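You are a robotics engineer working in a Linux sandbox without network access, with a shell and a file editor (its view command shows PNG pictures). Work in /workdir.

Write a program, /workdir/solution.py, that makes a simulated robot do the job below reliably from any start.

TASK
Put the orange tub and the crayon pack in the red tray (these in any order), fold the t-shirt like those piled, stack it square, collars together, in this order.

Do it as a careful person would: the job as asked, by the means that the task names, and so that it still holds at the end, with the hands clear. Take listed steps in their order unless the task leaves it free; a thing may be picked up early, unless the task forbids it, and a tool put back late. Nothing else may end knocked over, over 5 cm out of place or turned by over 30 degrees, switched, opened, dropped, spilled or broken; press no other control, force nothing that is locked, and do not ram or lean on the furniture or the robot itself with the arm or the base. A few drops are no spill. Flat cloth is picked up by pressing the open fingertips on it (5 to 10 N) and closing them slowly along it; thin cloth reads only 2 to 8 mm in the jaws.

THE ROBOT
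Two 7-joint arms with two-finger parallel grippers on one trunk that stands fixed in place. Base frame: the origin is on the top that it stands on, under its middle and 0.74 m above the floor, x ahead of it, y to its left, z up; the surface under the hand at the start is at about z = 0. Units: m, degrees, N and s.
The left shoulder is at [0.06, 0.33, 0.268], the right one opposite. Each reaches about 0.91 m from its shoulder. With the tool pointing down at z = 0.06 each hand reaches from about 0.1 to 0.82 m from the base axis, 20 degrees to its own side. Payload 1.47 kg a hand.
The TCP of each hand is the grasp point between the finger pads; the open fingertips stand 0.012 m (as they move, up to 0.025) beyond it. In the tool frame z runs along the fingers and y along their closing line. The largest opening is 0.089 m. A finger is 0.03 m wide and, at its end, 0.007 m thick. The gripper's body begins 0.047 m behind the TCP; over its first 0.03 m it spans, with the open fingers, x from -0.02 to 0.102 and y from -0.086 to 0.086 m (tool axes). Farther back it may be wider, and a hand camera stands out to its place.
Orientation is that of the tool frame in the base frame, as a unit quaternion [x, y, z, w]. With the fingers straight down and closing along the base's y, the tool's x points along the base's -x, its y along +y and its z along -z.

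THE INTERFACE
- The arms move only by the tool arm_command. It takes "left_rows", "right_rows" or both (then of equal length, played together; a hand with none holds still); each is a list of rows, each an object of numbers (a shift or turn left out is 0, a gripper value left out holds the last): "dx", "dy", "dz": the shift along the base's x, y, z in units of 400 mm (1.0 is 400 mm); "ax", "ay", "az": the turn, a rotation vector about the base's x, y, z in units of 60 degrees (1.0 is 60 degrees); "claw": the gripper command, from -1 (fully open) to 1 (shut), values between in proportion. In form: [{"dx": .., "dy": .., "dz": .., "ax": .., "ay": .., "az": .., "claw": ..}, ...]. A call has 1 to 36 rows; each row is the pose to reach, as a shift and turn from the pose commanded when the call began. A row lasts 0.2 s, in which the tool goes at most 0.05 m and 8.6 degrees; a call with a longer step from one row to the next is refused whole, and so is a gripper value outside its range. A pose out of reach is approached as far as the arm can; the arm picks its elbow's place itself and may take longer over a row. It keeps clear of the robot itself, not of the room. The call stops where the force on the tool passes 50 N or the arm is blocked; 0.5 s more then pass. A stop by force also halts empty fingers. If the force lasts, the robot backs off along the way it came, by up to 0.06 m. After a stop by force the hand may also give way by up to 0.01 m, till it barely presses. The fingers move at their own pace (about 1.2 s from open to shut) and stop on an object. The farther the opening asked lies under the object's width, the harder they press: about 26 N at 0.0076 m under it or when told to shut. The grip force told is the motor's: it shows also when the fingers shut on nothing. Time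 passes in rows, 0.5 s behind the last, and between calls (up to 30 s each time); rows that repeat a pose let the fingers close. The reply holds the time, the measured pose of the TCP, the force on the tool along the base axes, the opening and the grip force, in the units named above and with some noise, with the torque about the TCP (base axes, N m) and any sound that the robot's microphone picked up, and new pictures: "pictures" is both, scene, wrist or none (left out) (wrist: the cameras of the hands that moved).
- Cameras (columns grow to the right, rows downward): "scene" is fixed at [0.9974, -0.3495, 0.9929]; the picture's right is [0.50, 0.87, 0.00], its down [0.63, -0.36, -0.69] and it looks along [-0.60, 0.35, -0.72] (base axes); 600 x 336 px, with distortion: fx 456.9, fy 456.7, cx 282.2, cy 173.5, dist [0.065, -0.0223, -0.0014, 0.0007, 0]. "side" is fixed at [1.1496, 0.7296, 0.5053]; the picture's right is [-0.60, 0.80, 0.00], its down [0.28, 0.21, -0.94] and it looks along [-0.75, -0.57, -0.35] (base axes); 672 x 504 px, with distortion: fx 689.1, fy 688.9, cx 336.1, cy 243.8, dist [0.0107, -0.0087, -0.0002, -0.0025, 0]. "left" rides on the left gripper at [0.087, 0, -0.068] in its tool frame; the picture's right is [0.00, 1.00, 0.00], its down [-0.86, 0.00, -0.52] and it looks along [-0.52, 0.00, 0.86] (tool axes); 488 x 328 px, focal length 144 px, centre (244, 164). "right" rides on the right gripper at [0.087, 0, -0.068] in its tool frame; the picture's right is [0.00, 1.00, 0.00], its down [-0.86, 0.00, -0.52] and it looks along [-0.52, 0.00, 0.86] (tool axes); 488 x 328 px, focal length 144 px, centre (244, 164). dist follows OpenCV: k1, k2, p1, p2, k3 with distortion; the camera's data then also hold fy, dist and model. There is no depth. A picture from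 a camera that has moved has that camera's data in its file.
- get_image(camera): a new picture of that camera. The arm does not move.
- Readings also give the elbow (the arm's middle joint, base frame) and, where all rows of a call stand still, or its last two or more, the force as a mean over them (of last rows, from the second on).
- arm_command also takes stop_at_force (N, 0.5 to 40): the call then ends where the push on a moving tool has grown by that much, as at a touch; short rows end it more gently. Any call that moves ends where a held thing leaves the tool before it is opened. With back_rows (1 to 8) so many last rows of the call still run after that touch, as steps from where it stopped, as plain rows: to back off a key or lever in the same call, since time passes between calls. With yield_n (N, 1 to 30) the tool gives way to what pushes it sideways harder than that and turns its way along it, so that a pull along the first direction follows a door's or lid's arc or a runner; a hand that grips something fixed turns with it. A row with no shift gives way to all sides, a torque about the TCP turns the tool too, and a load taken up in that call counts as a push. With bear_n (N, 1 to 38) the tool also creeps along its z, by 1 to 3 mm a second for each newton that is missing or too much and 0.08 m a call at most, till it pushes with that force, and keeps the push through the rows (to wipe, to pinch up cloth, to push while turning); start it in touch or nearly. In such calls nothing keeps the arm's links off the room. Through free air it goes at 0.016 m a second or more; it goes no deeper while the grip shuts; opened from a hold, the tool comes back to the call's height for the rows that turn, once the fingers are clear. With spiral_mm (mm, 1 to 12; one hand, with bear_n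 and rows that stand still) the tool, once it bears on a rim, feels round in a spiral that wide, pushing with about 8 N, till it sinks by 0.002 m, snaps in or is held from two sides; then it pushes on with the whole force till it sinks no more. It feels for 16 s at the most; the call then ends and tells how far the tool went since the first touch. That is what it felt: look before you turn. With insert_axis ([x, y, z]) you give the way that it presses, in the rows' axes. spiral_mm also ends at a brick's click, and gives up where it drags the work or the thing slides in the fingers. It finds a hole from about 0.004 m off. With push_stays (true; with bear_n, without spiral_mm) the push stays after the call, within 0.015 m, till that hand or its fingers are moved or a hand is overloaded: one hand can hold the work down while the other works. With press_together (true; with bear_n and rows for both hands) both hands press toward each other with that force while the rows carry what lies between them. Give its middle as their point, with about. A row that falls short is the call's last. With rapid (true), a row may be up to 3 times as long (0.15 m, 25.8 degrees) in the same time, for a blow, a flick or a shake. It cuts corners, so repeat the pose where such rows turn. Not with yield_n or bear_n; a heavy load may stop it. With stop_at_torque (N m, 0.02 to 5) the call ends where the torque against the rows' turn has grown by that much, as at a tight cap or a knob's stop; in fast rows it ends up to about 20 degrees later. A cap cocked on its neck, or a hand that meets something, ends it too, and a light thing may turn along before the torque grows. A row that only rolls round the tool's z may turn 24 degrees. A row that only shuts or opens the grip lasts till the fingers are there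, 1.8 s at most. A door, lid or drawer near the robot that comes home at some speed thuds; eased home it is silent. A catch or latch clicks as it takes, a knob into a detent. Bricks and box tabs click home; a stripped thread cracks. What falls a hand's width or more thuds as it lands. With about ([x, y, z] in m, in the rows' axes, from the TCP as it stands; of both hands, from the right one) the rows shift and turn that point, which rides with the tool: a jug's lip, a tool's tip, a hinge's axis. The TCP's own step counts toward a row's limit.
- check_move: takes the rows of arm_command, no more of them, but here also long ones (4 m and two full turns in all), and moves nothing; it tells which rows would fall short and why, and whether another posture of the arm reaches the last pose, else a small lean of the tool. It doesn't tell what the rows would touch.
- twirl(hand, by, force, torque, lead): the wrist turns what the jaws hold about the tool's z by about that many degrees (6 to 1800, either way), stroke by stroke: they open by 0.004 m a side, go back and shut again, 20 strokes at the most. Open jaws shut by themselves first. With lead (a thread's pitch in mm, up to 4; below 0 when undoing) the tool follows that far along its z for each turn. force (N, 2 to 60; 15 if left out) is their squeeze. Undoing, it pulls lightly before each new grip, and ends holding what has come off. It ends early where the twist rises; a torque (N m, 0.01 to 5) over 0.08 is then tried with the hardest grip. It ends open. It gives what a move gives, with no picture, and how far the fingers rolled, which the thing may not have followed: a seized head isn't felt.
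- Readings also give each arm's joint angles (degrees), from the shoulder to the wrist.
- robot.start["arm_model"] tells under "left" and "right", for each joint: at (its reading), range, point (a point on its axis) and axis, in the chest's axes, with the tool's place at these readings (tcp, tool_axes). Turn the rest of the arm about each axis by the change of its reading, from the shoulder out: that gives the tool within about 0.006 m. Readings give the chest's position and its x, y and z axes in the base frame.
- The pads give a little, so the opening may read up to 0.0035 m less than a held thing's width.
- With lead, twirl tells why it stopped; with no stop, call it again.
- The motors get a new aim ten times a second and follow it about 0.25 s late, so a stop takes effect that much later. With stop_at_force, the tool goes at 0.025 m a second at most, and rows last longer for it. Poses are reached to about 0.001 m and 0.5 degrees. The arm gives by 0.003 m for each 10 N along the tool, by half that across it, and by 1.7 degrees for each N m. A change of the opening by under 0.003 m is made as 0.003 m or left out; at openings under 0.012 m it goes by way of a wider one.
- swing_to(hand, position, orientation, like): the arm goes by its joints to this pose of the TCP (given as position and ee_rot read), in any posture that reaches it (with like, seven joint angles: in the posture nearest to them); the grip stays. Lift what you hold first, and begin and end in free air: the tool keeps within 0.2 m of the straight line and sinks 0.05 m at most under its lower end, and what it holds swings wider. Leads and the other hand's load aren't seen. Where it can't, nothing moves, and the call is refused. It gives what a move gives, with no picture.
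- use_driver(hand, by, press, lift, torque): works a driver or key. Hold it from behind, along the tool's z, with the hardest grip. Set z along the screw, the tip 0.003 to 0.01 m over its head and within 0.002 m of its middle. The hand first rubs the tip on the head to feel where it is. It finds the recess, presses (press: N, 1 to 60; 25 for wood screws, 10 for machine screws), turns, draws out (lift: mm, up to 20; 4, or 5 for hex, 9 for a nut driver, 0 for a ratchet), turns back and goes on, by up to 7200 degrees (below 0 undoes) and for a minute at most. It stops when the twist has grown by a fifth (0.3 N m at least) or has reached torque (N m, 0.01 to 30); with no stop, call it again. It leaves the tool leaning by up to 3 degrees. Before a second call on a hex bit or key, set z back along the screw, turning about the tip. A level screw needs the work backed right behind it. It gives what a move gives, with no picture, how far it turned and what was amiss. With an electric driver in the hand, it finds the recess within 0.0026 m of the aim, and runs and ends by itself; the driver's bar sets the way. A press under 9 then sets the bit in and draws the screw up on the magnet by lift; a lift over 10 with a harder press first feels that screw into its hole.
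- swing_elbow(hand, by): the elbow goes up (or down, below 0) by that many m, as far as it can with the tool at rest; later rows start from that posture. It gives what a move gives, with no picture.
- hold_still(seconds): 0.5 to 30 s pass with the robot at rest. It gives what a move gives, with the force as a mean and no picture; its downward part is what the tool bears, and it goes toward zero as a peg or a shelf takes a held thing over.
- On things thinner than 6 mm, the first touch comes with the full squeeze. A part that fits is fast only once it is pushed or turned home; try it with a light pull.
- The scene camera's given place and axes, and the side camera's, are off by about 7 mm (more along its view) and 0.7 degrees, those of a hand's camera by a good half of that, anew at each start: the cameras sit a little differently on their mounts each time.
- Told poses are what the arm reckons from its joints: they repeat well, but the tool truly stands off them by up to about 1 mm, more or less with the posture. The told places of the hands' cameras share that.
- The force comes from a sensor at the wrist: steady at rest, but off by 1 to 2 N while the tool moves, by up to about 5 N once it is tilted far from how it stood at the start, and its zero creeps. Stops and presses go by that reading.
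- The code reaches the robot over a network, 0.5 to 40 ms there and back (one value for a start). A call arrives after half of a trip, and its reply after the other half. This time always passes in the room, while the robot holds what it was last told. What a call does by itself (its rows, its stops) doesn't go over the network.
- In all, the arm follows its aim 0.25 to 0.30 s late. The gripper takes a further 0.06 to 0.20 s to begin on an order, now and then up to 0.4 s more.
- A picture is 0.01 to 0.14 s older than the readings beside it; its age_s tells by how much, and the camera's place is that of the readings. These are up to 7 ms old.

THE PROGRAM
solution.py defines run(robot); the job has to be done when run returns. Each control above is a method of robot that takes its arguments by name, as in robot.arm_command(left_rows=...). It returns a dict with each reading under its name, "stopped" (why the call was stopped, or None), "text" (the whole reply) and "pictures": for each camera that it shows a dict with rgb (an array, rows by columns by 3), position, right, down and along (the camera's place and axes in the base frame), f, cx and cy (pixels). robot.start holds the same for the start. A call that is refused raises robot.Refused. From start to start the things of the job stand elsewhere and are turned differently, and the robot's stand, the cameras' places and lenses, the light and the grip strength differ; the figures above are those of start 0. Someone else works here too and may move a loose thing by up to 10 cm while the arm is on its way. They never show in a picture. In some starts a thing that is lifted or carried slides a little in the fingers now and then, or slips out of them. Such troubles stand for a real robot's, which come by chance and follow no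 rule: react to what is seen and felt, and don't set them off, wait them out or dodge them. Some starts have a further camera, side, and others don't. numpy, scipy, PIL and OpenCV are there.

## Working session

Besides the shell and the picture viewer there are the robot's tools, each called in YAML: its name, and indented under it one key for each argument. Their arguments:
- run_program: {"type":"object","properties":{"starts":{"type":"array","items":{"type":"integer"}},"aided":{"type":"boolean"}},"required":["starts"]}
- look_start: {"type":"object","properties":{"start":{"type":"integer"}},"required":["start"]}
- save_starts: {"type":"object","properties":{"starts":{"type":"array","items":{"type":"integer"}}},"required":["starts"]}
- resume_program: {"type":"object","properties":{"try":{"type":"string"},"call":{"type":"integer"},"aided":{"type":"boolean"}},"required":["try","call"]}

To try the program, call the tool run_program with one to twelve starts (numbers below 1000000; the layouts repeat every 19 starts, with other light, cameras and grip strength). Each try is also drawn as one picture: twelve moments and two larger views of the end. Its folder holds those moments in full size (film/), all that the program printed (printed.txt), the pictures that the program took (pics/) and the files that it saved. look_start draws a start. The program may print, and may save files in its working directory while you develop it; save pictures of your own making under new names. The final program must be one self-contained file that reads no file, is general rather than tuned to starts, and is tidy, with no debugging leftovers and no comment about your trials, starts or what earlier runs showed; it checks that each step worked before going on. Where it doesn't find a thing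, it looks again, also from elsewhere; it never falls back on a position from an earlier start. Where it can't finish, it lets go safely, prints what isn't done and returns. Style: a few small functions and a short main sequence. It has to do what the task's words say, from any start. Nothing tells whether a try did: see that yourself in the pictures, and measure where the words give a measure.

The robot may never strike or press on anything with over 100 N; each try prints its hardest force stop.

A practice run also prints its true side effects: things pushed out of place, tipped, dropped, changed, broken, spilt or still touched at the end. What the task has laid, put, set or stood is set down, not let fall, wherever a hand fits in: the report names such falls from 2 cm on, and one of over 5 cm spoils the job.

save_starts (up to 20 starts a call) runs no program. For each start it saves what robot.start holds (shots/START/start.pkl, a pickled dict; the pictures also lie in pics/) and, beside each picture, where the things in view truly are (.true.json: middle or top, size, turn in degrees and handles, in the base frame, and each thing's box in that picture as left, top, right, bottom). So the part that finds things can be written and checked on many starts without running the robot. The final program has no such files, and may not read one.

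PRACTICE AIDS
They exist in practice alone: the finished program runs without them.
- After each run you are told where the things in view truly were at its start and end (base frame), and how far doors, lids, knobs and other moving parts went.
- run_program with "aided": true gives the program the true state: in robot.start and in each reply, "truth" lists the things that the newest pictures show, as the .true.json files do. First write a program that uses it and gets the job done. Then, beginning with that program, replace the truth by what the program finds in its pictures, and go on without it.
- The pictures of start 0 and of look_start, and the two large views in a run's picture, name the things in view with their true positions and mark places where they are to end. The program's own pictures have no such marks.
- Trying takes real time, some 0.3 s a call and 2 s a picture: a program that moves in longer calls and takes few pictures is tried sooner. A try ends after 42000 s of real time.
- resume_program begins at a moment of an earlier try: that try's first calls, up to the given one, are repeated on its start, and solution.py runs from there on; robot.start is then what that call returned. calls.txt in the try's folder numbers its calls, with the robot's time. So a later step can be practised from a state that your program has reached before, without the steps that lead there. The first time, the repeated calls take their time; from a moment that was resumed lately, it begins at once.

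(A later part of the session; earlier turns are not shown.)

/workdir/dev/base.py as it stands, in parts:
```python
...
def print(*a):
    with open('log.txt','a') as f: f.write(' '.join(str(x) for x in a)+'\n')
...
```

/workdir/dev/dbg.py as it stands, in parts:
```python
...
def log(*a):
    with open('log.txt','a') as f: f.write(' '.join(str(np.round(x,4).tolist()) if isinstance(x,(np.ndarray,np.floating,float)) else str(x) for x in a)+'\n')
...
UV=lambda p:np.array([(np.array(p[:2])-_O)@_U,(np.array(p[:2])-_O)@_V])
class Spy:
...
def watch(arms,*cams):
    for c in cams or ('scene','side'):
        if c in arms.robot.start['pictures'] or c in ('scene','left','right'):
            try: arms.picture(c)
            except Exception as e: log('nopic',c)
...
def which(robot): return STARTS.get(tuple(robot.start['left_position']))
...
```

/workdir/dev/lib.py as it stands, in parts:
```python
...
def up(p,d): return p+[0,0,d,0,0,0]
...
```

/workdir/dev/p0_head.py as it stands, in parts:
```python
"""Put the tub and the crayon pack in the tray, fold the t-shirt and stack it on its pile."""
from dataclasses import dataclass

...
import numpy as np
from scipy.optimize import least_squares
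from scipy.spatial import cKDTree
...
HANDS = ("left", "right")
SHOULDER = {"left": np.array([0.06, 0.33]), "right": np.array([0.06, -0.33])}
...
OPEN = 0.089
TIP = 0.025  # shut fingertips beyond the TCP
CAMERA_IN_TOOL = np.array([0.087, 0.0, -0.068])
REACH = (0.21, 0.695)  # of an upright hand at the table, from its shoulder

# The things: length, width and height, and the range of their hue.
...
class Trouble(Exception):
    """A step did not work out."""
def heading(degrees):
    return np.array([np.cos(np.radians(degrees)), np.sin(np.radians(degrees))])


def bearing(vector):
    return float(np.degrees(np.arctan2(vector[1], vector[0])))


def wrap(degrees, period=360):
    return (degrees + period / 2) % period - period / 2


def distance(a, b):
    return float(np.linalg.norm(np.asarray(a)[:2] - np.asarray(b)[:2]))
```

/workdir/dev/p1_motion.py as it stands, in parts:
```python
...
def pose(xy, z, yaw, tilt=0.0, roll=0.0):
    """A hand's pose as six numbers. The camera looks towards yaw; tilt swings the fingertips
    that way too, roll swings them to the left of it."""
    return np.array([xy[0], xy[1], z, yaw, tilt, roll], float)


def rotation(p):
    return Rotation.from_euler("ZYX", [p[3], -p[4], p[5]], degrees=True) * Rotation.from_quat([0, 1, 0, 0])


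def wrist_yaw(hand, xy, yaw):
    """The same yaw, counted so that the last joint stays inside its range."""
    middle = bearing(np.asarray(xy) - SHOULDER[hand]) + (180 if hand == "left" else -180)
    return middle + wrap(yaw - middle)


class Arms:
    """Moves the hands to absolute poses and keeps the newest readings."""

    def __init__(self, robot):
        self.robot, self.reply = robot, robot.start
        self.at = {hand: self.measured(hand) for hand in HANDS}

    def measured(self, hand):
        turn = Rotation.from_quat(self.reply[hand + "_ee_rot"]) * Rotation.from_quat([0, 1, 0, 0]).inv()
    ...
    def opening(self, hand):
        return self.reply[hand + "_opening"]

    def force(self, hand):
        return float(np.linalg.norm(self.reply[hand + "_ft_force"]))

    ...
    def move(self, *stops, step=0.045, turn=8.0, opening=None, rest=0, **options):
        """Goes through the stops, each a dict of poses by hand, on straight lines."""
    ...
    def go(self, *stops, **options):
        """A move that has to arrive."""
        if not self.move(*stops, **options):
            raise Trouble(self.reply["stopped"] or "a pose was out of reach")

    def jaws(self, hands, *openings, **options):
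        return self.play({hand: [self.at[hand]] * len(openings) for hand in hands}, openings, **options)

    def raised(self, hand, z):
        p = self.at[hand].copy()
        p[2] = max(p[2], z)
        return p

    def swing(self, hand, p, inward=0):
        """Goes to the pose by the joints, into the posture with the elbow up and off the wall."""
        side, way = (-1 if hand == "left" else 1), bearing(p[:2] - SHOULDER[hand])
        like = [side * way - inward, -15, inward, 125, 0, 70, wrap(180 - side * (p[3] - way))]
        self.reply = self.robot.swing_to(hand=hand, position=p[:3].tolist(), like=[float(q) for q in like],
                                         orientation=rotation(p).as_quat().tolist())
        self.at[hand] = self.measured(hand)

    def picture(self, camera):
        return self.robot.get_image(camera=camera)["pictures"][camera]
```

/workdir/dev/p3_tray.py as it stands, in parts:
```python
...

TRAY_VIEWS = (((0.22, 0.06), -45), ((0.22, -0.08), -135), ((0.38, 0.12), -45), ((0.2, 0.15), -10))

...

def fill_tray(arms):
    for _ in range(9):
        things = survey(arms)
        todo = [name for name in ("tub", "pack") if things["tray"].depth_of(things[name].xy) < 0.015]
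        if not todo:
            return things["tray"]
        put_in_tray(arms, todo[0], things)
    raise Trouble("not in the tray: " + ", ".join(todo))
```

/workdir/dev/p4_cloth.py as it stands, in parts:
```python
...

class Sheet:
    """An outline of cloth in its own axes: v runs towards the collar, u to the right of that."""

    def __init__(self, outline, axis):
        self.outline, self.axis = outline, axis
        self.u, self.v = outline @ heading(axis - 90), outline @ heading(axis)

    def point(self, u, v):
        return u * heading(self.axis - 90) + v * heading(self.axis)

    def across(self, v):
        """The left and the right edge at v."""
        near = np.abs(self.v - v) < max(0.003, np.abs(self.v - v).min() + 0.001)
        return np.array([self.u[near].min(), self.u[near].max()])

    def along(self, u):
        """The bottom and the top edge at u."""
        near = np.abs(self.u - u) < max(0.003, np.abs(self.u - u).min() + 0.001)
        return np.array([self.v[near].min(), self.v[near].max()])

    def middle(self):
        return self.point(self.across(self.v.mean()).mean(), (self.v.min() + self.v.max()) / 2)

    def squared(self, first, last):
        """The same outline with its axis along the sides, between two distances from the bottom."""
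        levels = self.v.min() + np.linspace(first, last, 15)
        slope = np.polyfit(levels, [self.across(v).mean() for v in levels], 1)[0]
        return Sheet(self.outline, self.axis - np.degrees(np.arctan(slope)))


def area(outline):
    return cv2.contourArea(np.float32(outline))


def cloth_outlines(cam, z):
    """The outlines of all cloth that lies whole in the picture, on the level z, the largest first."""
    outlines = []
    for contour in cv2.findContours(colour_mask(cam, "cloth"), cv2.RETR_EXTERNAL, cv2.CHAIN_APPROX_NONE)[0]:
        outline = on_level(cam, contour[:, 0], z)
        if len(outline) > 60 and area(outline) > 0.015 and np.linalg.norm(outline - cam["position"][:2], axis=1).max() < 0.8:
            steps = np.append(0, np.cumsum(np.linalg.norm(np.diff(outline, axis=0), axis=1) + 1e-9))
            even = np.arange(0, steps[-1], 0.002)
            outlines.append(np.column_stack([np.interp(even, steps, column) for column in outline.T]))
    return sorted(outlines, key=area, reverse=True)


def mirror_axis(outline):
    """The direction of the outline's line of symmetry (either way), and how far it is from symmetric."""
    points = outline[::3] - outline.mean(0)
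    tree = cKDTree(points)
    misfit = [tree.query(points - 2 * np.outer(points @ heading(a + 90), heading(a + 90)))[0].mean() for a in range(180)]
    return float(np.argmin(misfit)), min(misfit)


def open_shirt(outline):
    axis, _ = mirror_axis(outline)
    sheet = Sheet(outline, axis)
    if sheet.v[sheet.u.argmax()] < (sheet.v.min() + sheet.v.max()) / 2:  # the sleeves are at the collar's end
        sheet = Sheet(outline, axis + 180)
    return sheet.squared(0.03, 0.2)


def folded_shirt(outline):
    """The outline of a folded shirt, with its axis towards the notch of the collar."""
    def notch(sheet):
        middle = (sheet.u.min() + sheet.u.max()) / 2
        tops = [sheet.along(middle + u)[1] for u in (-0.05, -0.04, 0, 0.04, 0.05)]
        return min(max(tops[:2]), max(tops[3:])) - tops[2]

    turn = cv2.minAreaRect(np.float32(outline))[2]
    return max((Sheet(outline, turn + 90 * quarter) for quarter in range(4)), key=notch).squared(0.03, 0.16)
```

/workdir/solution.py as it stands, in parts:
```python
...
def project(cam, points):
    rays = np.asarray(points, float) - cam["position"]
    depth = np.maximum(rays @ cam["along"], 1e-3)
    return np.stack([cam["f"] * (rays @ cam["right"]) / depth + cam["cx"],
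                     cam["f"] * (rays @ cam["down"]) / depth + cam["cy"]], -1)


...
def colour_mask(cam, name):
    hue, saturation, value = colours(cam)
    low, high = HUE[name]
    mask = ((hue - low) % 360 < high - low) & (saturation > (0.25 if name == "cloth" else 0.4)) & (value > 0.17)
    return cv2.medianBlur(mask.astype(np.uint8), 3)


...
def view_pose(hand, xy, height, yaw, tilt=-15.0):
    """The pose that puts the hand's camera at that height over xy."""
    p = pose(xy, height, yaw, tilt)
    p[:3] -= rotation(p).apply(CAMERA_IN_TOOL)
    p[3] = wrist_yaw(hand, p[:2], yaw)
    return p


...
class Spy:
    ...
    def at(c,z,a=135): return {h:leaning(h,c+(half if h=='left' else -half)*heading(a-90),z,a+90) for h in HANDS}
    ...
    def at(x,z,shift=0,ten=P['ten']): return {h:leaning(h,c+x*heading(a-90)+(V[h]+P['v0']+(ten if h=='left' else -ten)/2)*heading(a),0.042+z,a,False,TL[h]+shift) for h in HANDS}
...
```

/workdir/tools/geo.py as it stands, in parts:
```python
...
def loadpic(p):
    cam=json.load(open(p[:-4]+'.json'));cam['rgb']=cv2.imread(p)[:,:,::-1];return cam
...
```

```bash
cd /workdir; mkdir -p dev/old; cp dev/p*.py dev/dbg.py dev/old/; mv dev/e[1-9].py dev/lib.py dev/base.py dev/old/
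python3 - <<'E'
s=open('dev/p0_head.py').read()
s=s.replace('"""Put the tub and the crayon pack in the tray, fold the t-shirt and stack it on its pile."""','''"""Puts the tub and the crayon pack in the tray, folds the t-shirt and stacks it on its pile.

Both hands fold the shirt, by hanging it up and laying it down: first in half, then its sides under.
Only the left hand reaches the pile, so it is drawn near for the second fold and then pushed back.
"""''')
s=s.replace('''REACH = (0.21, 0.695)  # of an upright hand at the table, from its shoulder
''','''SHOULDER_HEIGHT, WRIST_REACH, WRIST_TO_TCP = 0.268, 0.675, 0.27

# The table: a point of its front edge, and the directions along that edge and inwards from it.
EDGE, ALONG, INWARDS = np.array([0.651, 0.127]), 45.0, 135.0
''')
s=s.rstrip()+'''


def on_table(along, inwards):
    return EDGE + along * heading(ALONG) + inwards * heading(INWARDS)

'''
open('dev/p0_head.py','w').write(s)

s=open('dev/p1_motion.py').read()
s=s.replace('''class Arms:''','''def up(p, height):
    return p + [0, 0, height, 0, 0, 0]


def tips_at(hand, xy, z, yaw, tilt=0.0):
    """The pose with the shut fingertips at that place, leaning outwards as far as the reach needs."""
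    yaw, shoulder = wrist_yaw(hand, xy, yaw), np.append(SHOULDER[hand], SHOULDER_HEIGHT)
    for lean in range(61):
        p = pose(xy, z, yaw, *(lean * heading(bearing(xy - SHOULDER[hand]) - yaw) + [tilt, 0]))
        fingers = rotation(p).apply([0, 0, 1])
        p[:3] -= TIP * fingers
        if np.linalg.norm(p[:3] - WRIST_TO_TCP * fingers - shoulder) < WRIST_REACH:
            break
    return up(p, 0.014 * abs(np.sin(np.radians(p[4]))))  # a tilted fingertip stands on its corner


class Arms:''')
s=s.replace('''    def swing(self, hand, p, inward=0):
        """Goes to the pose by the joints, into the posture with the elbow up and off the wall."""
        side, way = (-1 if hand == "left" else 1), bearing(p[:2] - SHOULDER[hand])
''','''    def rise(self, hands, z, **options):
        """Lifts the hands to z. Pressed fingers that spring back stop a move, so it is tried twice."""
        above = {hand: self.raised(hand, z) for hand in hands}
        if not self.move(above, step=0.03, **options):
            self.go(above, step=0.03, **options)

    def swing(self, hand, p):
        """Goes to the pose by the joints, into the posture with the elbow up and off the wall."""
        side, inward = (-1, 15) if hand == "left" else (1, 0)
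        way = bearing(p[:2] - SHOULDER[hand])
''')
open('dev/p1_motion.py','w').write(s)

s=open('dev/p3_tray.py').read()
s=s.replace('''def fill_tray(arms):
''','''def fill_tray(arms):
    arms.swing("left", LEFT_ASIDE)
    arms.swing("right", view_pose("right", TRAY_VIEWS[0][0], 0.36, TRAY_VIEWS[0][1]))
''').replace('''            return things["tray"]
''','''            return
''').replace('''TRAY_VIEWS = (''','''LEFT_ASIDE = pose(on_table(0.12, 0.27), 0.22, 200)
TRAY_VIEWS = (''')
open('dev/p3_tray.py','w').write(s)

s=open('dev/p4_cloth.py').read()
s=s[:s.index('def open_shirt')]+'''def open_shirt(outline):
    """The outline as a shirt that lies spread out, or None."""
    axis, misfit = mirror_axis(outline)
    sheet = Sheet(outline, axis)
    if sheet.v[sheet.u.argmax()] < (sheet.v.min() + sheet.v.max()) / 2:  # the sleeves are at the collar's end
        sheet = Sheet(outline, axis + 180)
    return sheet.squared(0.03, 0.2) if misfit < 0.02 and min(sheet.size()) > 0.35 else None


def halved_shirt(outline):
    """The outline as a shirt folded in half with a straight crease at the bottom, or None."""
    sheet = Sheet(outline, INWARDS)
    places = sheet.u.mean() + np.linspace(-0.11, 0.11, 12)
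    slope = np.polyfit(places, [sheet.along(u)[0] for u in places], 1)[0]
    sheet = Sheet(outline, INWARDS + np.degrees(np.arctan(slope)))
    width, length = sheet.size()
    return sheet if abs(slope) < 0.3 and width > 0.34 and abs(length - LENGTH) < 0.04 else None


def folded_shirt(outline):
    """The outline as a folded shirt, with its axis towards the notch of the collar, or None."""
    def notch(sheet):
        tops = [sheet.along(sheet.u.mean() + u)[1] for u in (-0.05, -0.04, 0, 0.04, 0.05)]
        return min(max(tops[:2]), max(tops[3:])) - tops[2]

    turn = cv2.minAreaRect(np.float32(outline))[2]
    sheet = max((Sheet(outline, turn + 90 * quarter) for quarter in range(4)), key=notch)
    return sheet.squared(0.03, 0.16) if 0.14 < min(sheet.size()) and max(sheet.size()) < 0.3 else None


def has_moved(sheet, cam, z):
    """Whether the picture shows cloth outside the sheet's outline, where there was none."""
    outwards = sheet.outline - sheet.outline.mean(0)
    ring = sheet.outline + 0.02 * outwards / np.linalg.norm(outwards, axis=1, keepdims=True)
    ring = ring[np.linalg.norm(ring - cam["position"][:2], axis=1) < 0.3]
    mask = colour_mask(cam, "cloth")
    pixels = np.int32(project(cam, np.column_stack([ring, np.full(len(ring), z)])))
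    columns, rows = pixels[((pixels >= 0) & (pixels < mask.shape[::-1])).all(1)].T
    return mask[rows, columns].sum() > 40


def see_cloth(arms, hand, fit, z, xy, height, yaw, tilt):
    """Looks down on xy, then from places round it, till fit makes a sheet of an outline."""
    arms.rise(HANDS, 0.14)
    if hand == "left":
        arms.go({"right": RIGHT_ASIDE}, opening=OPEN)
    else:
        arms.swing("left", LEFT_ASIDE)
    for along, inwards, higher in ((0, 0, 0), (-0.04, 0.03, 0.03), (0.04, 0, 0), (0, 0.08, 0.02), (0, -0.04, 0)):
        view = view_pose(hand, xy + along * heading(ALONG) + inwards * heading(INWARDS), height + higher, yaw, tilt)
        if hand == "left":
            arms.swing(hand, view)
        arms.move({hand: view}, opening=OPEN, rest=1)
        for outline in sorted(cloth_outlines(arms.picture(hand), z), key=lambda outline: distance(outline.mean(0), xy)):
            sheet = fit(outline)
            if sheet:
                return sheet
    raise Trouble("no " + fit.__name__.replace("_", " ") + " in sight")


def see_open(arms):
    return see_cloth(arms, "left", open_shirt, 0.004, on_table(-0.01, 0.27), 0.46, 315, -12)


def see_halved(arms):
    return see_cloth(arms, "right", halved_shirt, 0.006, CREASE_PLACE + 0.11 * heading(INWARDS), 0.4, -45, -20)


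def see_pile(arms, near, z=0.035):
    return see_cloth(arms, "left", folded_shirt, z, near - 0.03 * heading(30), 0.31, 215, -30)

'''
s=s.replace('''    def middle(self):''','''    def size(self):
        return np.array([np.ptp(self.u), np.ptp(self.v)])

    def middle(self):''')
s=s.replace('''class Sheet:''','''RIGHT_ASIDE = pose((0.27, -0.25), 0.25, -100)
CREASE_PLACE = on_table(-0.34, 0.014)  # for the halved shirt, in front of the tray
STACK_PLACE = on_table(-0.005, 0.15)  # for the pile, where both hands reach it
WIDTH, LENGTH = 0.185, 0.222  # of a folded shirt


class Sheet:''')
s=s.replace('"""The outlines of all cloth that lies whole in the picture, on the level z, the largest first."""','"""The outlines of the cloth in a hand\'s picture, on the level z, as evenly spaced points."""').replace("return sorted(outlines, key=area, reverse=True)","return outlines")
s=s.replace('''def area(outline):
    return cv2.contourArea(np.float32(outline))


''','').replace("""        if len(outline) > 60 and area(outline) > 0.015 and np.linalg.norm(outline - cam["position"][:2], axis=1).max() < 0.8:""","""        near = np.linalg.norm(outline - cam["position"][:2], axis=1).max() < 0.8
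        if near and len(outline) > 60 and cv2.contourArea(np.float32(outline)) > 0.015:""")
open('dev/p4_cloth.py','w').write(s)
E
cat > dev/p5_fold.py <<'E'

# ---------------------------------------------------------------- folding

def pinch(arms, poses, opening, thickness):
    """Presses the open fingertips on the cloth and shuts them. A hand that has less than the
    thickness of all layers in its jaws tries again, wider. True if both hold cloth."""
    hands = HANDS
    for gap in opening + np.array([0, 0.006, 0.012, 0.018]):
        if hands is not HANDS:
            arms.jaws(hands, gap)
        arms.move({hand: up(poses[hand], 0.015) for hand in hands}, opening=gap)
        arms.move({hand: poses[hand] for hand in hands}, step=0.02)
        for _ in range(3):
            light = [hand for hand in hands if arms.force(hand) < 4]
            if light:
                arms.jaws(light, gap, bear_n=P['N'])
        arms.jaws(hands, gap, 0, bear_n=P['N'])
        hands = [hand for hand in hands if arms.opening(hand) < thickness]
        if not hands:
            break
    return holding(arms)


def holding(arms):
    return all(arms.opening(hand) > 0.0015 for hand in HANDS)


def let_go(arms, opening):
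    arms.jaws(HANDS, opening)
    arms.rise(HANDS, max(arms.at[hand][2] for hand in HANDS) + 0.06)


def take_shirt(arms, see, grips, opening, thickness):
    """Pinches the shirt with both hands where grips says, and raises it a little. Gives its sheet."""
    for _ in range(3):
        sheet = see(arms)
        poses = grips(sheet)
        arms.swing("left", up(poses["left"], 0.1))
        arms.go({"right": up(poses["right"], 0.1)}, opening=opening)
        if has_moved(sheet, arms.picture("right"), 0.004):
            continue
        if pinch(arms, poses, opening, thickness):
            if arms.move({hand: up(p, 0.04) for hand, p in poses.items()}, step=0.02) and holding(arms):
                return sheet
            arms.move({hand: up(p, 0.01) for hand, p in poses.items()}, step=0.02)
        let_go(arms, opening)
    raise Trouble("the shirt could not be pinched up")


def carry(arms, *stops, **options):
    arms.go(*stops, step=P['step'], **options)
    if not holding(arms):
        raise Trouble("the shirt slipped out of a hand")


def fold_in_half(arms):
    """Hangs the shirt over the line between its sides and lays it down with the hem half underneath."""
    def crease(sheet):
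        v = sheet.v.max() - P['L']
        return sheet.point(sheet.across(v).mean(), v), np.ptp(sheet.across(v)) / 2 - 0.018

    def hands_at(middle, half, z, axis=INWARDS):
        return {hand: tips_at(hand, middle + side * half * heading(axis - 90), z, axis + 90)
                for hand, side in zip(HANDS, (1, -1))}

    def over_place(inwards, z):
        return hands_at(CREASE_PLACE + inwards * heading(INWARDS), half, z)

    sheet = take_shirt(arms, see_open, lambda sheet: hands_at(*crease(sheet), 0.002, sheet.axis), P['op1'], 0.0027)
    middle, half = crease(sheet) 
    half += 0.004  # taut
    carry(arms, hands_at(middle, half, 0.08, sheet.axis), hands_at(middle, half, 0.33, sheet.axis),
          hands_at(on_table(-0.15, 0.17), half, 0.33), over_place(0.2, 0.31), rest=2)
    carry(arms, over_place(0.205, 0.215), over_place(0.025, 0.02), over_place(0.008, 0.011))
    let_go(arms, 0.02)
    see_halved(arms)


def fold_onto_pile(arms, pile, top):
    """Hangs the halved shirt from the line of its far side fold and lays it on the pile in a Z:
    first the near side, then back over it the front, which takes the far side under itself."""
    def crease_middle(sheet):
        v = np.mean([sheet.along(sheet.u.mean() + u)[0] for u in (-0.1, 0, 0.1)])
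        return sheet.point(sheet.across(v + 0.025).mean(), v)

    def hands_at(start, axis, u, z, taut=0.0, tilt=0.0):
        """The hands are close, so their wrists tilt apart."""
        grips = {"left": (P['vl'] + taut, tilt - P['tl']), "right": (P['vr'] - taut, tilt + P['tr'])}
        return {hand: tips_at(hand, start + u * heading(axis - 90) + v * heading(axis), z, axis, turn)
                for hand, (v, turn) in grips.items()}

    def over_pile(u, height, tilt=0.0):
        return hands_at(pile.middle() + P['v0'] * heading(pile.axis), pile.axis, u, top + height, P['taut'], tilt)

    line = P['W'] / 2
    sheet = take_shirt(arms, see_halved, lambda sheet: hands_at(crease_middle(sheet), sheet.axis, line, 0.003),
                       P['op2'], P['thick'])
    carry(arms, hands_at(crease_middle(sheet), sheet.axis, line - 0.03, 0.3),
          over_pile(-0.1, 0.35), over_pile(P['x0'], 0.345), rest=2)
    watch(arms)
    carry(arms, over_pile(*P['e1'], 4), over_pile(-0.085, P['ha']))
    watch(arms)
    carry(arms, over_pile(P['xr'] - 0.02, 0.035), over_pile(P['xr'], P['hr']))
    let_go(arms, 0.028)


# ---------------------------------------------------------------- moving the pile

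def slide_pile(arms, pile):
    """Presses the open fingertips on the pile and draws it to the stacking place. Gives its height."""
    def over(xy, axis, z):
        yaw = wrist_yaw("left", pile.middle(), 200) + wrap(axis - pile.axis)
        return {"left": pose(xy + 0.005 * heading(yaw), z, yaw, -22)}

    arms.go(over(pile.middle(), pile.axis, 0.12), over(pile.middle(), pile.axis, 0.085), opening=0.08)
    arms.move(over(pile.middle(), pile.axis, 0.03), step=0.01, stop_at_force=2)
    touch = arms.at["left"][2]
    arms.move(over(pile.middle(), pile.axis, touch - P['dig']), rest=1)
    arms.move(over(STACK_PLACE, INWARDS, touch - P['dig']), step=0.02)
    arms.rise(["left"], touch + 0.06)
    return touch - 0.019


def draw_pile_near(arms, pile):
    """Gives the pile as it then lies, and its height."""
    for _ in range(3):
        top = slide_pile(arms, pile)
        pile = see_pile(arms, STACK_PLACE)
        if distance(pile.middle(), STACK_PLACE) < 0.015 and abs(wrap(pile.axis - INWARDS)) < 6:
            return pile, top
    raise Trouble("the pile did not come near")


def push_pile(arms, start, start_way, end, end_way):
    """Pushes the pile's foot with both fingertips, along a smooth curve so that it turns with them."""
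    def behind(xy, way, gap=0.0, z=0.021):
        xy = xy - (WIDTH / 2 + 0.014 + gap) * heading(way)
        return {"left": pose(xy, z, wrist_yaw("left", xy, way + 180), -30)}

    curve = CubicHermiteSpline([0, 1], [start, end], distance(start, end) * heading([start_way, end_way]).T)
    arms.swing("left", behind(start, start_way, 0.04, 0.14)["left"])
    arms.go(behind(start, start_way, 0.04, 0.05), opening=OPEN)
    arms.go(behind(start, start_way, 0.04), *[behind(curve(t), bearing(curve(t, 1))) for t in np.linspace(0, 1, 15)],
            step=0.02)
    arms.go(behind(end, end_way, 0.03), behind(end, end_way, 0.03, 0.14), step=0.03)


def put_pile_back(arms, home):
    """Pushes the pile, with what lies on it, back to where it stood."""
    near = STACK_PLACE
    for _ in range(3):
        pile = see_pile(arms, near, 0.055)
        way, rest = ALONG + wrap(pile.axis - ALONG, 90), home.middle() - pile.middle()
        if np.linalg.norm(rest) < 0.035:
            return
        if abs(wrap(bearing(rest) - way)) > 40:
            break
        push_pile(arms, pile.middle(), way, home.middle(), home.axis - 90 if np.linalg.norm(rest) > 0.15 else way)
        near = home.middle()
    raise Trouble("the pile is not back in its place")


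def check_stack(arms, pile):
    stack = see_pile(arms, pile.middle(), 0.058)
    outline = Sheet(stack.outline - pile.middle(), pile.axis)
    edges = np.abs([outline.u.min(), outline.v.min(), outline.u.max(), outline.v.max()]).reshape(2, 2)
    overhang = edges - np.array([WIDTH, LENGTH]) / 2
    log('edges',edges.ravel(),'size',outline.size())
    if max(np.abs(overhang).max(), np.abs(overhang.sum(0)).max()) > 0.025:
        raise Trouble("the shirt is not square on its pile")

E
cat > dev/p6_main.py <<'E'

# ---------------------------------------------------------------- the job

def set_down(arms):
    """Lowers whatever is still held till it rests, and lets it go."""
    hands = [hand for hand in HANDS if 0.0015 < arms.opening(hand) < 0.05 and arms.reply[hand + "_grasp_force"] > 2]
    if hands:
        arms.move({hand: up(arms.at[hand], 0.035 - arms.at[hand][2]) for hand in hands}, step=0.02, stop_at_force=3)
        arms.jaws(hands, 0.06)
    arms.rise(HANDS, 0.14)


def attempt(arms, what, step, *arguments):
    """Runs one step. If it fails, lets go and says so."""
    try:
        step(arms, *arguments)
        return True
    except (Trouble, arms.robot.Refused) as reason:
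        print(f"Not done: {what} ({reason}).")
        with suppress(Trouble, arms.robot.Refused):
            set_down(arms)
        return False


def stack_shirt(arms, home):
    pile, top = draw_pile_near(arms, home)
    log('WORK',pile.middle(),pile.axis,top)
    fold_onto_pile(arms, pile, top)
    check_stack(arms, pile)


def fold_and_stack(arms):
    fold_in_half(arms)
    home = see_pile(arms, see_pile(arms, on_table(0.33, 0.24)).middle())
    attempt(arms, "folding the shirt onto its pile", stack_shirt, home)
    watch(arms)
    attempt(arms, "putting the pile back", put_pile_back, home)
    log('HOME',home.middle(),home.axis)


def run(robot):
    arms = Arms(robot)
    if attempt(arms, "filling the tray, and with it the shirt", fill_tray):
        attempt(arms, "folding and stacking the shirt", fold_and_stack)
E
sed -i 's/^from dataclasses import dataclass/from contextlib import suppress\nfrom dataclasses import dataclass/; s/^from scipy.optimize import least_squares/from scipy.interpolate import CubicHermiteSpline\nfrom scipy.optimize import least_squares/' dev/p0_head.py
cat >> dev/dbg.py <<'E'
_sc=see_cloth
def see_cloth(arms,hand,fit,z,*a):
    s=_sc(arms,hand,fit,z,*a); T=arms.robot.truth
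    log('SEE',fit.__name__,UV(s.middle()),round(s.axis,1),s.size())
    if z>0.05 and 'blue t-shirt' in T: log('TRUTH',T['blue t-shirt'],T.get('folded blue t-shirt'))
    return s
_hm=has_moved
def has_moved(*a):
    r=_hm(*a); log('moved',r); return r
_run=run
def run(robot):
    global P
    P=dict(BASE,**VAR.get(which(robot),{})); log(P); _run(Spy(robot))
E
cat > dev/v1.py <<'E'
BASE=dict(W=0.172,L=0.229,op1=0.028,op2=0.046,thick=0.0053,N=7,taut=0.004,step=0.035,tl=12,tr=12,vl=0.18,vr=0.022,v0=-0.104,x0=0.085,e1=(-0.155,0.15),ha=0.15,xr=0.06,hr=0.02,dig=0.006)
VAR={13:{},2:dict(e1=(-0.168,0.13),ha=0.135),5:dict(e1=(-0.18,0.11),ha=0.135,op2=0.042),7:dict(e1=(-0.14,0.15),op2=0.05,xr=0.058),8:dict(tl=9,tr=9,op2=0.042,dig=0.005),1:dict(tr=6,tl=14,x0=0.1),
 10:dict(e1=(-0.14,0.16),ha=0.16,vr=0.025,N=9),11:dict(e1=(-0.19,0.09),ha=0.13,hr=0.016,op2=0.042,N=9)}
E
cat > tools/mk.sh <<'E'
#!/bin/bash
cd /workdir; cat dev/p[0-8]_*.py dev/dbg.py dev/$1.py > solution.py; python3 -c "import ast;ast.parse(open('solution.py').read())"; python3 -m pyflakes solution.py 2>/dev/null | grep -v redefinition; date
E
tools/mk.sh v1
cat > tools/tfit.py <<'E'
import sys,re,glob,os; sys.path.insert(0,'/workdir/tools'); from geo import loadpic
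exec(''.join(open(f).read() for f in sorted(glob.glob('/workdir/dev/p[0-4]_*.py'))))
for run in sorted(glob.glob(f'/workdir/runs/{sys.argv[1]}_*')):
    out=[]
    for f in sorted(glob.glob(run+'/c*_left.png'))+sorted(glob.glob(run+'/c*_right.png'))[-1:]:
        cam=loadpic(f); cam={k:np.array(v) if isinstance(v,list) else v for k,v in cam.items()}
        r=[]
        for fit,z in ((open_shirt,0.004),(halved_shirt,0.006),(folded_shirt,0.04)):
            for o in cloth_outlines(cam,z):
                s=fit(o)
                if s: r.append(f"{fit.__name__[0]}{s.axis%360:.0f}"+('!' if fit is not folded_shirt and has_moved(s,cam,z) else ''))
        out.append(os.path.basename(f)[1:6]+':'+','.join(r))
    print(run.split('start')[-1],' '.join(out))
E
python3 tools/tfit.py 017
```

```text
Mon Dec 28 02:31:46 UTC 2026
0 005_l:f140 045_l:o135,f138 061_l:f140 071_l:f224,f137 099_l:f140 112_l:f142 075_r:h135,f135
1 005_l:f106 038_l:o135,f106 058_l:f106 070_l:f135 098_l:f138 111_l:f114 074_r:h135,f135
13 005_l:f141 043_l:o135,f139 059_l:f141 069_l:f248,f137 097_l:f138 110_l:f140 073_r:h134,f135
3 005_l:f115 038_l:o132,f114 054_l:f115 066_l:f110,f136 094_l:f138 107_l:f116 070_r:h135,f136
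4 005_l:f151 038_l:o137,f150 054_l:f151 065_l:f218,f137 093_l:f138 106_l:f149 069_r:h135,f136
6 005_l:f137 038_l:o135,f133 054_l:f137 064_l:f222,f135 092_l:f316 106_l:f45 068_r:h135,f135
7 005_l:f136 038_l:o134,f134 054_l:f136 064_l:f120,f135 099_l:f134 112_l:f134 068_r:h135,f135
9 005_l:f116 038_l:o135,f115 053_l:f116 063_l:f225,f136 091_l:f135 104_l:f113 067_r:h135,f136
```

```bash
cd /workdir; python3 - <<'E'
s=open('dev/p4_cloth.py').read()
s=s.replace("""    ring = ring[np.linalg.norm(ring - cam["position"][:2], axis=1) < 0.3]
""","""    ring = ring[(np.linalg.norm(ring - cam["position"][:2], axis=1) < 0.3) & ((ring - EDGE) @ heading(INWARDS) > 0.01)]
""")
s=s.replace("""    return sheet.squared(0.03, 0.16) if 0.14 < min(sheet.size()) and max(sheet.size()) < 0.3 else None
""","""    is_block = cv2.contourArea(np.float32(outline)) > 0.7 * sheet.size().prod()
    return sheet.squared(0.03, 0.16) if is_block and 0.15 < sheet.size().min() and sheet.size().max() < 0.3 else None
""")
open('dev/p4_cloth.py','w').write(s)
E
tools/mk.sh v1; python3 tools/tfit.py 017 | cut -c1-120
cat > tools/mock.py <<'E'
# runs solution.py on a kinematic stand-in to catch Python errors and too long rows
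import sys,os,glob,pickle,tempfile; sys.path.insert(0,'/workdir/tools'); from geo import loadpic
G={}; exec(open('/workdir/solution.py').read(),G); import numpy as np; from scipy.spatial.transform import Rotation as R
os.chdir(tempfile.mkdtemp())
def pic(n):
    c=loadpic(f'/workdir/runs/017_start0/{n}.png'); return {k:np.array(v) if isinstance(v,list) else v for k,v in c.items()}
PICS=['c045_left','c075_right','c075_right','c061_left','c061_left','c071_left','c075_right','c075_right','c099_left','c099_left','c112_left']
class M:
    class Refused(Exception): pass
    def __init__(s): s.start=pickle.load(open('/workdir/shots/0/start.pkl','rb')); s.r=dict(s.start); s.r['stopped']=None; s.n=0
    def arm_command(s,**k):
        s.n+=1; s.r=dict(s.r)
        for h in ('left','right'):
            p0,q0=np.array(s.r[h+'_position']),R.from_quat(s.r[h+'_ee_rot']); p,q=p0,q0
            for r in k.get(h+'_rows',[]):
                p1=p0+0.4*np.array([r['dx'],r['dy'],r['dz']]); q1=R.from_rotvec(60*np.array([r['ax'],r['ay'],r['az']]),degrees=True)*q0
                assert np.linalg.norm(p1-p)<=0.05 and np.degrees((q1*q.inv()).magnitude())<=8.6; p,q=p1,q1
                if 'claw' in r: s.r[h+'_opening']=max(0.006,(1-r['claw'])/2*0.089)
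            if 'stop_at_force' in k and h+'_rows' in k: p[2]=max(p[2],0.061)
            s.r[h+'_position'],s.r[h+'_ee_rot']=p.tolist(),q.as_quat().tolist()
        return s.r
    def swing_to(s,hand,position,orientation,like): s.r=dict(s.r); s.r[hand+'_position'],s.r[hand+'_ee_rot']=position,orientation; return s.r
    def get_image(s,camera): return {'pictures':{camera:pic(PICS.pop(0) if camera in('left','right') else 'c045_left')}}
G['fill_tray']=lambda a:None; G['has_moved']=lambda *a:False; m=M(); G['run'](m); print('calls',m.n,'pics left',len(PICS))
if os.path.exists('log.txt'): print(''.join(l for l in open('log.txt') if l[0]!='['))
E
python3 tools/mock.py
```

```text
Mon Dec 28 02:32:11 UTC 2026
0 005_l:f140 045_l:o135,f138 061_l:f140 071_l:f137 099_l:f140 112_l:f142 075_r:h135,f135
1 005_l:f106 038_l:o135,f106 058_l:f106 070_l:f135 098_l:f138 111_l:f114 074_r:h135,f135
13 005_l:f141 043_l:o135,f139 059_l:f141 069_l:f137 097_l:f138 110_l:f140 073_r:h134,f135
3 005_l:f115 038_l:o132,f114 054_l:f115 066_l:f136 094_l:f138 107_l:f116 070_r:h135,f136
4 005_l:f151 038_l:o137,f150 054_l:f151 065_l:f137 093_l:f138 106_l:f149 069_r:h135,f136
6 005_l:f137 038_l:o135,f133 054_l:f137 064_l:f135 092_l:f316 106_l:f45 068_r:h135,f135
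7 005_l:f136 038_l:o134,f134 054_l:f136 064_l:f135 099_l:f134 112_l:f134 068_r:h135,f135
9 005_l:f116 038_l:o135,f115 053_l:f116 063_l:f136 091_l:f135 104_l:f113 067_r:h135,f136
Not done: folding the shirt onto its pile (the pile did not come near).
calls 63 pics left 0
{'W': 0.172, 'L': 0.229, 'op1': 0.028, 'op2': 0.046, 'thick': 0.0053, 'N': 7, 'taut': 0.004, 'step': 0.035, 'tl': 12, 'tr': 12, 'vl': 0.18, 'vr': 0.022, 'v0': -0.104, 'x0': 0.085, 'e1': (-0.155, 0.15), 'ha': 0.15, 'xr': 0.06, 'hr': 0.02, 'dig': 0.006}
SEE open_shirt [-0.0009, 0.2264] 135.2 [0.5085, 0.4407]
SEE halved_shirt [-0.3353, 0.0673] 135.0 [0.4549, 0.2257]
SEE folded_shirt [0.4194, 0.2558] 140.4 [0.1782, 0.2159]
SEE folded_shirt [0.4194, 0.2558] 140.4 [0.1782, 0.2159]
SEE folded_shirt [0.0119, 0.1027] 136.8 [0.1786, 0.2157]
SEE folded_shirt [0.0202, 0.1039] 135.1 [0.1941, 0.2212]
SEE folded_shirt [0.0202, 0.1039] 135.1 [0.1941, 0.2212]
SEE folded_shirt [0.0171, 0.1022] 139.4 [0.1997, 0.232]
SEE folded_shirt [0.0171, 0.1022] 139.4 [0.1997, 0.232]
SEE folded_shirt [0.4347, 0.2516] 141.4 [0.2003, 0.2333]
HOME [0.7312, 0.6399] 140.382
```

```bash
cd /workdir; sed -i 's/STACK_PLACE) < 0.015 and/STACK_PLACE) < 0.022 and/' dev/p5_fold.py; tools/mk.sh v1; python3 tools/mock.py | cut -c1-100
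```

```text
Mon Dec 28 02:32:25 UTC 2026
calls 58 pics left 0
{'W': 0.172, 'L': 0.229, 'op1': 0.028, 'op2': 0.046, 'thick': 0.0053, 'N': 7, 'taut': 0.004, 'step':
SEE open_shirt [-0.0009, 0.2264] 135.2 [0.5085, 0.4407]
SEE halved_shirt [-0.3353, 0.0673] 135.0 [0.4549, 0.2257]
SEE folded_shirt [0.4194, 0.2558] 140.4 [0.1782, 0.2159]
SEE folded_shirt [0.4194, 0.2558] 140.4 [0.1782, 0.2159]
SEE folded_shirt [0.0119, 0.1027] 136.8 [0.1786, 0.2157]
WORK [0.5513, 0.2435] 136.7718 0.042
SEE halved_shirt [-0.3353, 0.0673] 135.0 [0.4549, 0.2257]
SEE folded_shirt [0.0166, 0.1025] 139.4 [0.1973, 0.2291]
edges [0.0959, 0.1139, 0.1034, 0.116] size [0.1993, 0.2298]
SEE folded_shirt [0.0171, 0.1022] 139.4 [0.1997, 0.232]
SEE folded_shirt [0.4347, 0.2516] 141.4 [0.2003, 0.2333]
HOME [0.7312, 0.6399] 140.382
```

run_program:
  starts: [13,2,5,7,8,1,10,11]
  aided: true

```text
start 13: the program ran to its end; ended at 166 s after 113 calls; force stops 0; side effects: none; picture: runs/018_start13/film.png
truly, at the start (base frame, m): orange tub middle [0.197, -0.147, 0.021], turned 19.0 degrees; odds tray top [0.156, 0.085, 0.004], turned 135.0 degrees; crayon pack middle [0.304, -0.073, 0.011], turned -173.0 degrees; blue t-shirt middle [0.446, 0.309, 0.002], its own corners (two of the hem, then the upper outer ends) [[0.491, 0.028, 0.002], [0.727, 0.262, 0.002], [0.544, 0.568, 0.003], [0.186, 0.213, 0.003]], the middle of its top edge [0.303, 0.453, 0.002], 100% lying open; folded blue t-shirt middle [0.788, 0.498, 0.031], turned 50.0 degrees; folded blue t-shirt middle [0.781, 0.511, 0.01], turned 47.0 degrees
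truly, at the end (base frame, m): orange tub middle [0.122, 0.116, 0.025], turned 17.0 degrees; odds tray top [0.156, 0.086, 0.004], turned 135.0 degrees; crayon pack middle [0.177, 0.058, 0.015], turned 134.0 degrees; blue t-shirt middle [0.798, 0.501, 0.054], its own corners (two of the hem, then the upper outer ends) [[0.715, 0.544, 0.043], [0.738, 0.584, 0.044], [0.741, 0.487, 0.051], [0.799, 0.542, 0.043]], the middle of its top edge [0.719, 0.583, 0.044], 29% lying open; folded blue t-shirt middle [0.79, 0.503, 0.031], turned 47.0 degrees; folded blue t-shirt middle [0.779, 0.51, 0.01], turned 48.0 degrees; red tray middle [0.156, 0.086, 0.015], turned 135.0 degrees

start 2: the program ran to its end; ended at 182 s after 117 calls; force stops 0; side effects: none; picture: runs/018_start2/film.png
truly, at the start (base frame, m): orange tub middle [0.344, -0.029, 0.021], turned 140.0 degrees; odds tray top [0.156, 0.085, 0.004], turned 135.0 degrees; crayon pack middle [0.134, -0.064, 0.011], turned -87.0 degrees; blue t-shirt middle [0.44, 0.292, 0.002], its own corners (two of the hem, then the upper outer ends) [[0.49, 0.011, 0.002], [0.722, 0.249, 0.002], [0.535, 0.553, 0.003], [0.182, 0.192, 0.003]], the middle of its top edge [0.295, 0.434, 0.002], 100% lying open; red tray middle [0.156, 0.085, 0.015], turned 135.0 degrees
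truly, at the end (base frame, m): orange tub middle [0.123, 0.116, 0.025], turned 140.0 degrees; odds tray top [0.156, 0.086, 0.004], turned 135.0 degrees; crayon pack middle [0.18, 0.056, 0.015], turned -46.0 degrees; blue t-shirt middle [0.414, 0.035, 0.006], its own corners (two of the hem, then the upper outer ends) [[0.23, -0.021, 0.002], [0.444, 0.209, 0.002], [0.533, 0.183, 0.001], [0.226, -0.126, 0.001]], the middle of its top edge [0.333, 0.113, 0.005], 56% lying open; folded blue t-shirt middle [0.764, 0.51, 0.031], turned 37.0 degrees; folded blue t-shirt middle [0.76, 0.523, 0.01], turned 37.0 degrees; red tray middle [0.156, 0.086, 0.015], turned 135.0 degrees
Not done: folding the shirt onto its pile (the shirt could not be pinched up).

start 5: the program ran to its end; ended at 190 s after 131 calls; force stops 0; side effects: none; picture: runs/018_start5/film.png
truly, at the start (base frame, m): orange tub middle [0.314, 0.127, 0.021], turned 100.0 degrees; odds tray top [0.156, 0.085, 0.004], turned 135.0 degrees; crayon pack middle [0.254, -0.128, 0.011], turned 96.0 degrees; blue t-shirt middle [0.452, 0.326, 0.002], its own corners (two of the hem, then the upper outer ends) [[0.498, 0.045, 0.002], [0.733, 0.28, 0.002], [0.549, 0.586, 0.003], [0.192, 0.229, 0.003]], the middle of its top edge [0.308, 0.47, 0.002], 100% lying open; red tray middle [0.156, 0.085, 0.015], turned 135.0 degrees; folded blue t-shirt middle [0.75, 0.562, 0.031], turned 54.0 degrees
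truly, at the end (base frame, m): orange tub middle [0.123, 0.116, 0.025], turned 100.0 degrees; odds tray top [0.156, 0.086, 0.004], turned 135.0 degrees; crayon pack middle [0.181, 0.058, 0.015], turned 135.0 degrees; blue t-shirt middle [0.763, 0.558, 0.055], its own corners (two of the hem, then the upper outer ends) [[0.661, 0.618, 0.043], [0.704, 0.635, 0.043], [0.721, 0.53, 0.056], [0.766, 0.615, 0.043]], the middle of its top edge [0.682, 0.62, 0.058], 27% lying open; folded blue t-shirt middle [0.749, 0.565, 0.031], turned 53.0 degrees; folded blue t-shirt middle [0.726, 0.552, 0.01], turned 55.0 degrees; red tray middle [0.156, 0.086, 0.015], turned 135.0 degrees

start 7: the program ran to its end; ended at 198 s after 131 calls; force stops 0; side effects: none; picture: runs/018_start7/film.png
truly, at the start (base frame, m): orange tub middle [0.294, -0.102, 0.021], turned -87.0 degrees; odds tray top [0.156, 0.085, 0.004], turned 135.0 degrees; crayon pack middle [0.355, -0.007, 0.011], turned 173.0 degrees; blue t-shirt middle [0.428, 0.323, 0.002], its own corners (two of the hem, then the upper outer ends) [[0.471, 0.041, 0.002], [0.709, 0.274, 0.002], [0.528, 0.582, 0.003], [0.167, 0.229, 0.003]], the middle of its top edge [0.286, 0.468, 0.002], 100% lying open; folded blue t-shirt middle [0.787, 0.503, 0.031], turned 45.0 degrees; folded blue t-shirt middle [0.786, 0.517, 0.01], turned 42.0 degrees
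truly, at the end (base frame, m): orange tub middle [0.123, 0.115, 0.025], turned -87.0 degrees; odds tray top [0.156, 0.086, 0.004], turned 135.0 degrees; crayon pack middle [0.182, 0.055, 0.015], turned 135.0 degrees; blue t-shirt middle [0.611, 0.256, 0.006], its own corners (two of the hem, then the upper outer ends) [[0.434, 0.184, 0.002], [0.632, 0.445, 0.002], [0.716, 0.411, 0.001], [0.439, 0.08, 0.001]], the middle of its top edge [0.523, 0.328, 0.004], 56% lying open; folded blue t-shirt middle [0.789, 0.502, 0.031], turned 44.0 degrees; folded blue t-shirt middle [0.78, 0.513, 0.01], turned 43.0 degrees; red tray middle [0.156, 0.086, 0.015], turned 135.0 degrees
Not done: folding the shirt onto its pile (the shirt could not be pinched up).
Not done: putting the pile back (no folded shirt in sight).

start 8: the program ran to its end; ended at 166 s after 113 calls; force stops 0; side effects: none; picture: runs/018_start8/film.png
truly, at the start (base frame, m): orange tub middle [0.401, 0.014, 0.021], turned -92.0 degrees; odds tray top [0.156, 0.085, 0.004], turned 135.0 degrees; crayon pack middle [0.309, -0.066, 0.011], turned -31.0 degrees; blue t-shirt middle [0.452, 0.326, 0.002], its own corners (two of the hem, then the upper outer ends) [[0.498, 0.045, 0.002], [0.733, 0.28, 0.002], [0.549, 0.586, 0.003], [0.192, 0.229, 0.003]], the middle of its top edge [0.308, 0.47, 0.002], 100% lying open
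truly, at the end (base frame, m): orange tub middle [0.118, 0.117, 0.025], turned -91.0 degrees; odds tray top [0.156, 0.086, 0.004], turned 135.0 degrees; crayon pack middle [0.177, 0.055, 0.015], turned -46.0 degrees; blue t-shirt middle [0.816, 0.531, 0.054], its own corners (two of the hem, then the upper outer ends) [[0.726, 0.551, 0.043], [0.735, 0.584, 0.043], [0.778, 0.511, 0.051], [0.801, 0.576, 0.043]], the middle of its top edge [0.72, 0.593, 0.052], 29% lying open; folded blue t-shirt middle [0.807, 0.538, 0.031], turned 62.0 degrees; folded blue t-shirt middle [0.783, 0.517, 0.01], turned 62.0 degrees; red tray middle [0.156, 0.086, 0.015], turned 135.0 degrees

start 1: the program ran to its end; ended at 191 s after 124 calls; force stops 0; side effects: none; picture: runs/018_start1/film.png
truly, at the start (base frame, m): orange tub middle [0.369, 0.062, 0.021], turned -66.0 degrees; odds tray top [0.156, 0.085, 0.004], turned 135.0 degrees; crayon pack middle [0.093, -0.078, 0.011], turned -64.0 degrees; blue t-shirt middle [0.452, 0.326, 0.002], its own corners (two of the hem, then the upper outer ends) [[0.498, 0.045, 0.002], [0.733, 0.28, 0.002], [0.549, 0.586, 0.003], [0.192, 0.229, 0.003]], the middle of its top edge [0.308, 0.47, 0.002], 100% lying open; folded blue t-shirt middle [0.787, 0.526, 0.031], turned 15.0 degrees; folded blue t-shirt middle [0.79, 0.534, 0.01], turned 12.0 degrees
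truly, at the end (base frame, m): orange tub middle [0.122, 0.12, 0.025], turned -66.0 degrees; crayon pack middle [0.177, 0.062, 0.015], turned -45.0 degrees; blue t-shirt middle [0.794, 0.517, 0.054], its own corners (two of the hem, then the upper outer ends) [[0.753, 0.599, 0.044], [0.783, 0.593, 0.045], [0.768, 0.54, 0.05], [0.833, 0.578, 0.043]], the middle of its top edge [0.766, 0.631, 0.043], 29% lying open; folded blue t-shirt middle [0.789, 0.526, 0.031], turned 13.0 degrees; folded blue t-shirt middle [0.786, 0.53, 0.01], turned 14.0 degrees; red tray middle [0.156, 0.085, 0.015], turned 135.0 degrees

start 10: the program ran to its end; ended at 178 s after 116 calls; force stops 0; side effects: none; picture: runs/018_start10/film.png
truly, at the start (base frame, m): orange tub middle [0.356, -0.005, 0.021], turned -144.0 degrees; odds tray top [0.156, 0.085, 0.004], turned 135.0 degrees; crayon pack middle [0.257, -0.129, 0.011], turned 19.0 degrees; blue t-shirt middle [0.456, 0.276, 0.002], its own corners (two of the hem, then the upper outer ends) [[0.505, -0.005, 0.002], [0.738, 0.232, 0.002], [0.552, 0.536, 0.003], [0.198, 0.176, 0.003]], the middle of its top edge [0.312, 0.418, 0.002], 100% lying open; red tray middle [0.156, 0.085, 0.015], turned 135.0 degrees
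truly, at the end (base frame, m): orange tub middle [0.129, 0.119, 0.025], turned -144.0 degrees; crayon pack middle [0.188, 0.059, 0.015], turned -45.0 degrees; blue t-shirt middle [0.792, 0.552, 0.054], its own corners (two of the hem, then the upper outer ends) [[0.706, 0.573, 0.043], [0.724, 0.61, 0.043], [0.75, 0.53, 0.052], [0.776, 0.609, 0.043]], the middle of its top edge [0.685, 0.595, 0.04], 29% lying open; folded blue t-shirt middle [0.795, 0.557, 0.031], turned 68.0 degrees; folded blue t-shirt middle [0.787, 0.565, 0.01], turned 68.0 degrees; red tray middle [0.156, 0.086, 0.015], turned 135.0 degrees

start 11: the program ran to its end; ended at 172 s after 122 calls; force stops 0; side effects: none; picture: runs/018_start11/film.png
truly, at the start (base frame, m): orange tub middle [0.248, 0.146, 0.021], turned -84.0 degrees; odds tray top [0.156, 0.085, 0.004], turned 135.0 degrees; crayon pack middle [0.305, 0.015, 0.011], turned -71.0 degrees; blue t-shirt middle [0.452, 0.326, 0.002], its own corners (two of the hem, then the upper outer ends) [[0.498, 0.045, 0.002], [0.733, 0.28, 0.002], [0.549, 0.586, 0.003], [0.192, 0.229, 0.003]], the middle of its top edge [0.308, 0.47, 0.002], 100% lying open; red tray middle [0.156, 0.085, 0.015], turned 135.0 degrees
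truly, at the end (base frame, m): orange tub middle [0.124, 0.112, 0.025], turned -9.0 degrees; odds tray top [0.156, 0.086, 0.004], turned 135.0 degrees; crayon pack middle [0.181, 0.054, 0.015], turned -45.0 degrees; blue t-shirt middle [0.763, 0.592, 0.054], its own corners (two of the hem, then the upper outer ends) [[0.7, 0.648, 0.043], [0.711, 0.663, 0.043], [0.696, 0.582, 0.051], [0.783, 0.655, 0.043]], the middle of its top edge [0.684, 0.681, 0.043], 27% lying open; folded blue t-shirt middle [0.759, 0.598, 0.031], turned 40.0 degrees; folded blue t-shirt middle [0.754, 0.606, 0.01], turned 41.0 degrees; red tray middle [0.156, 0.086, 0.015], turned 135.0 degrees
```

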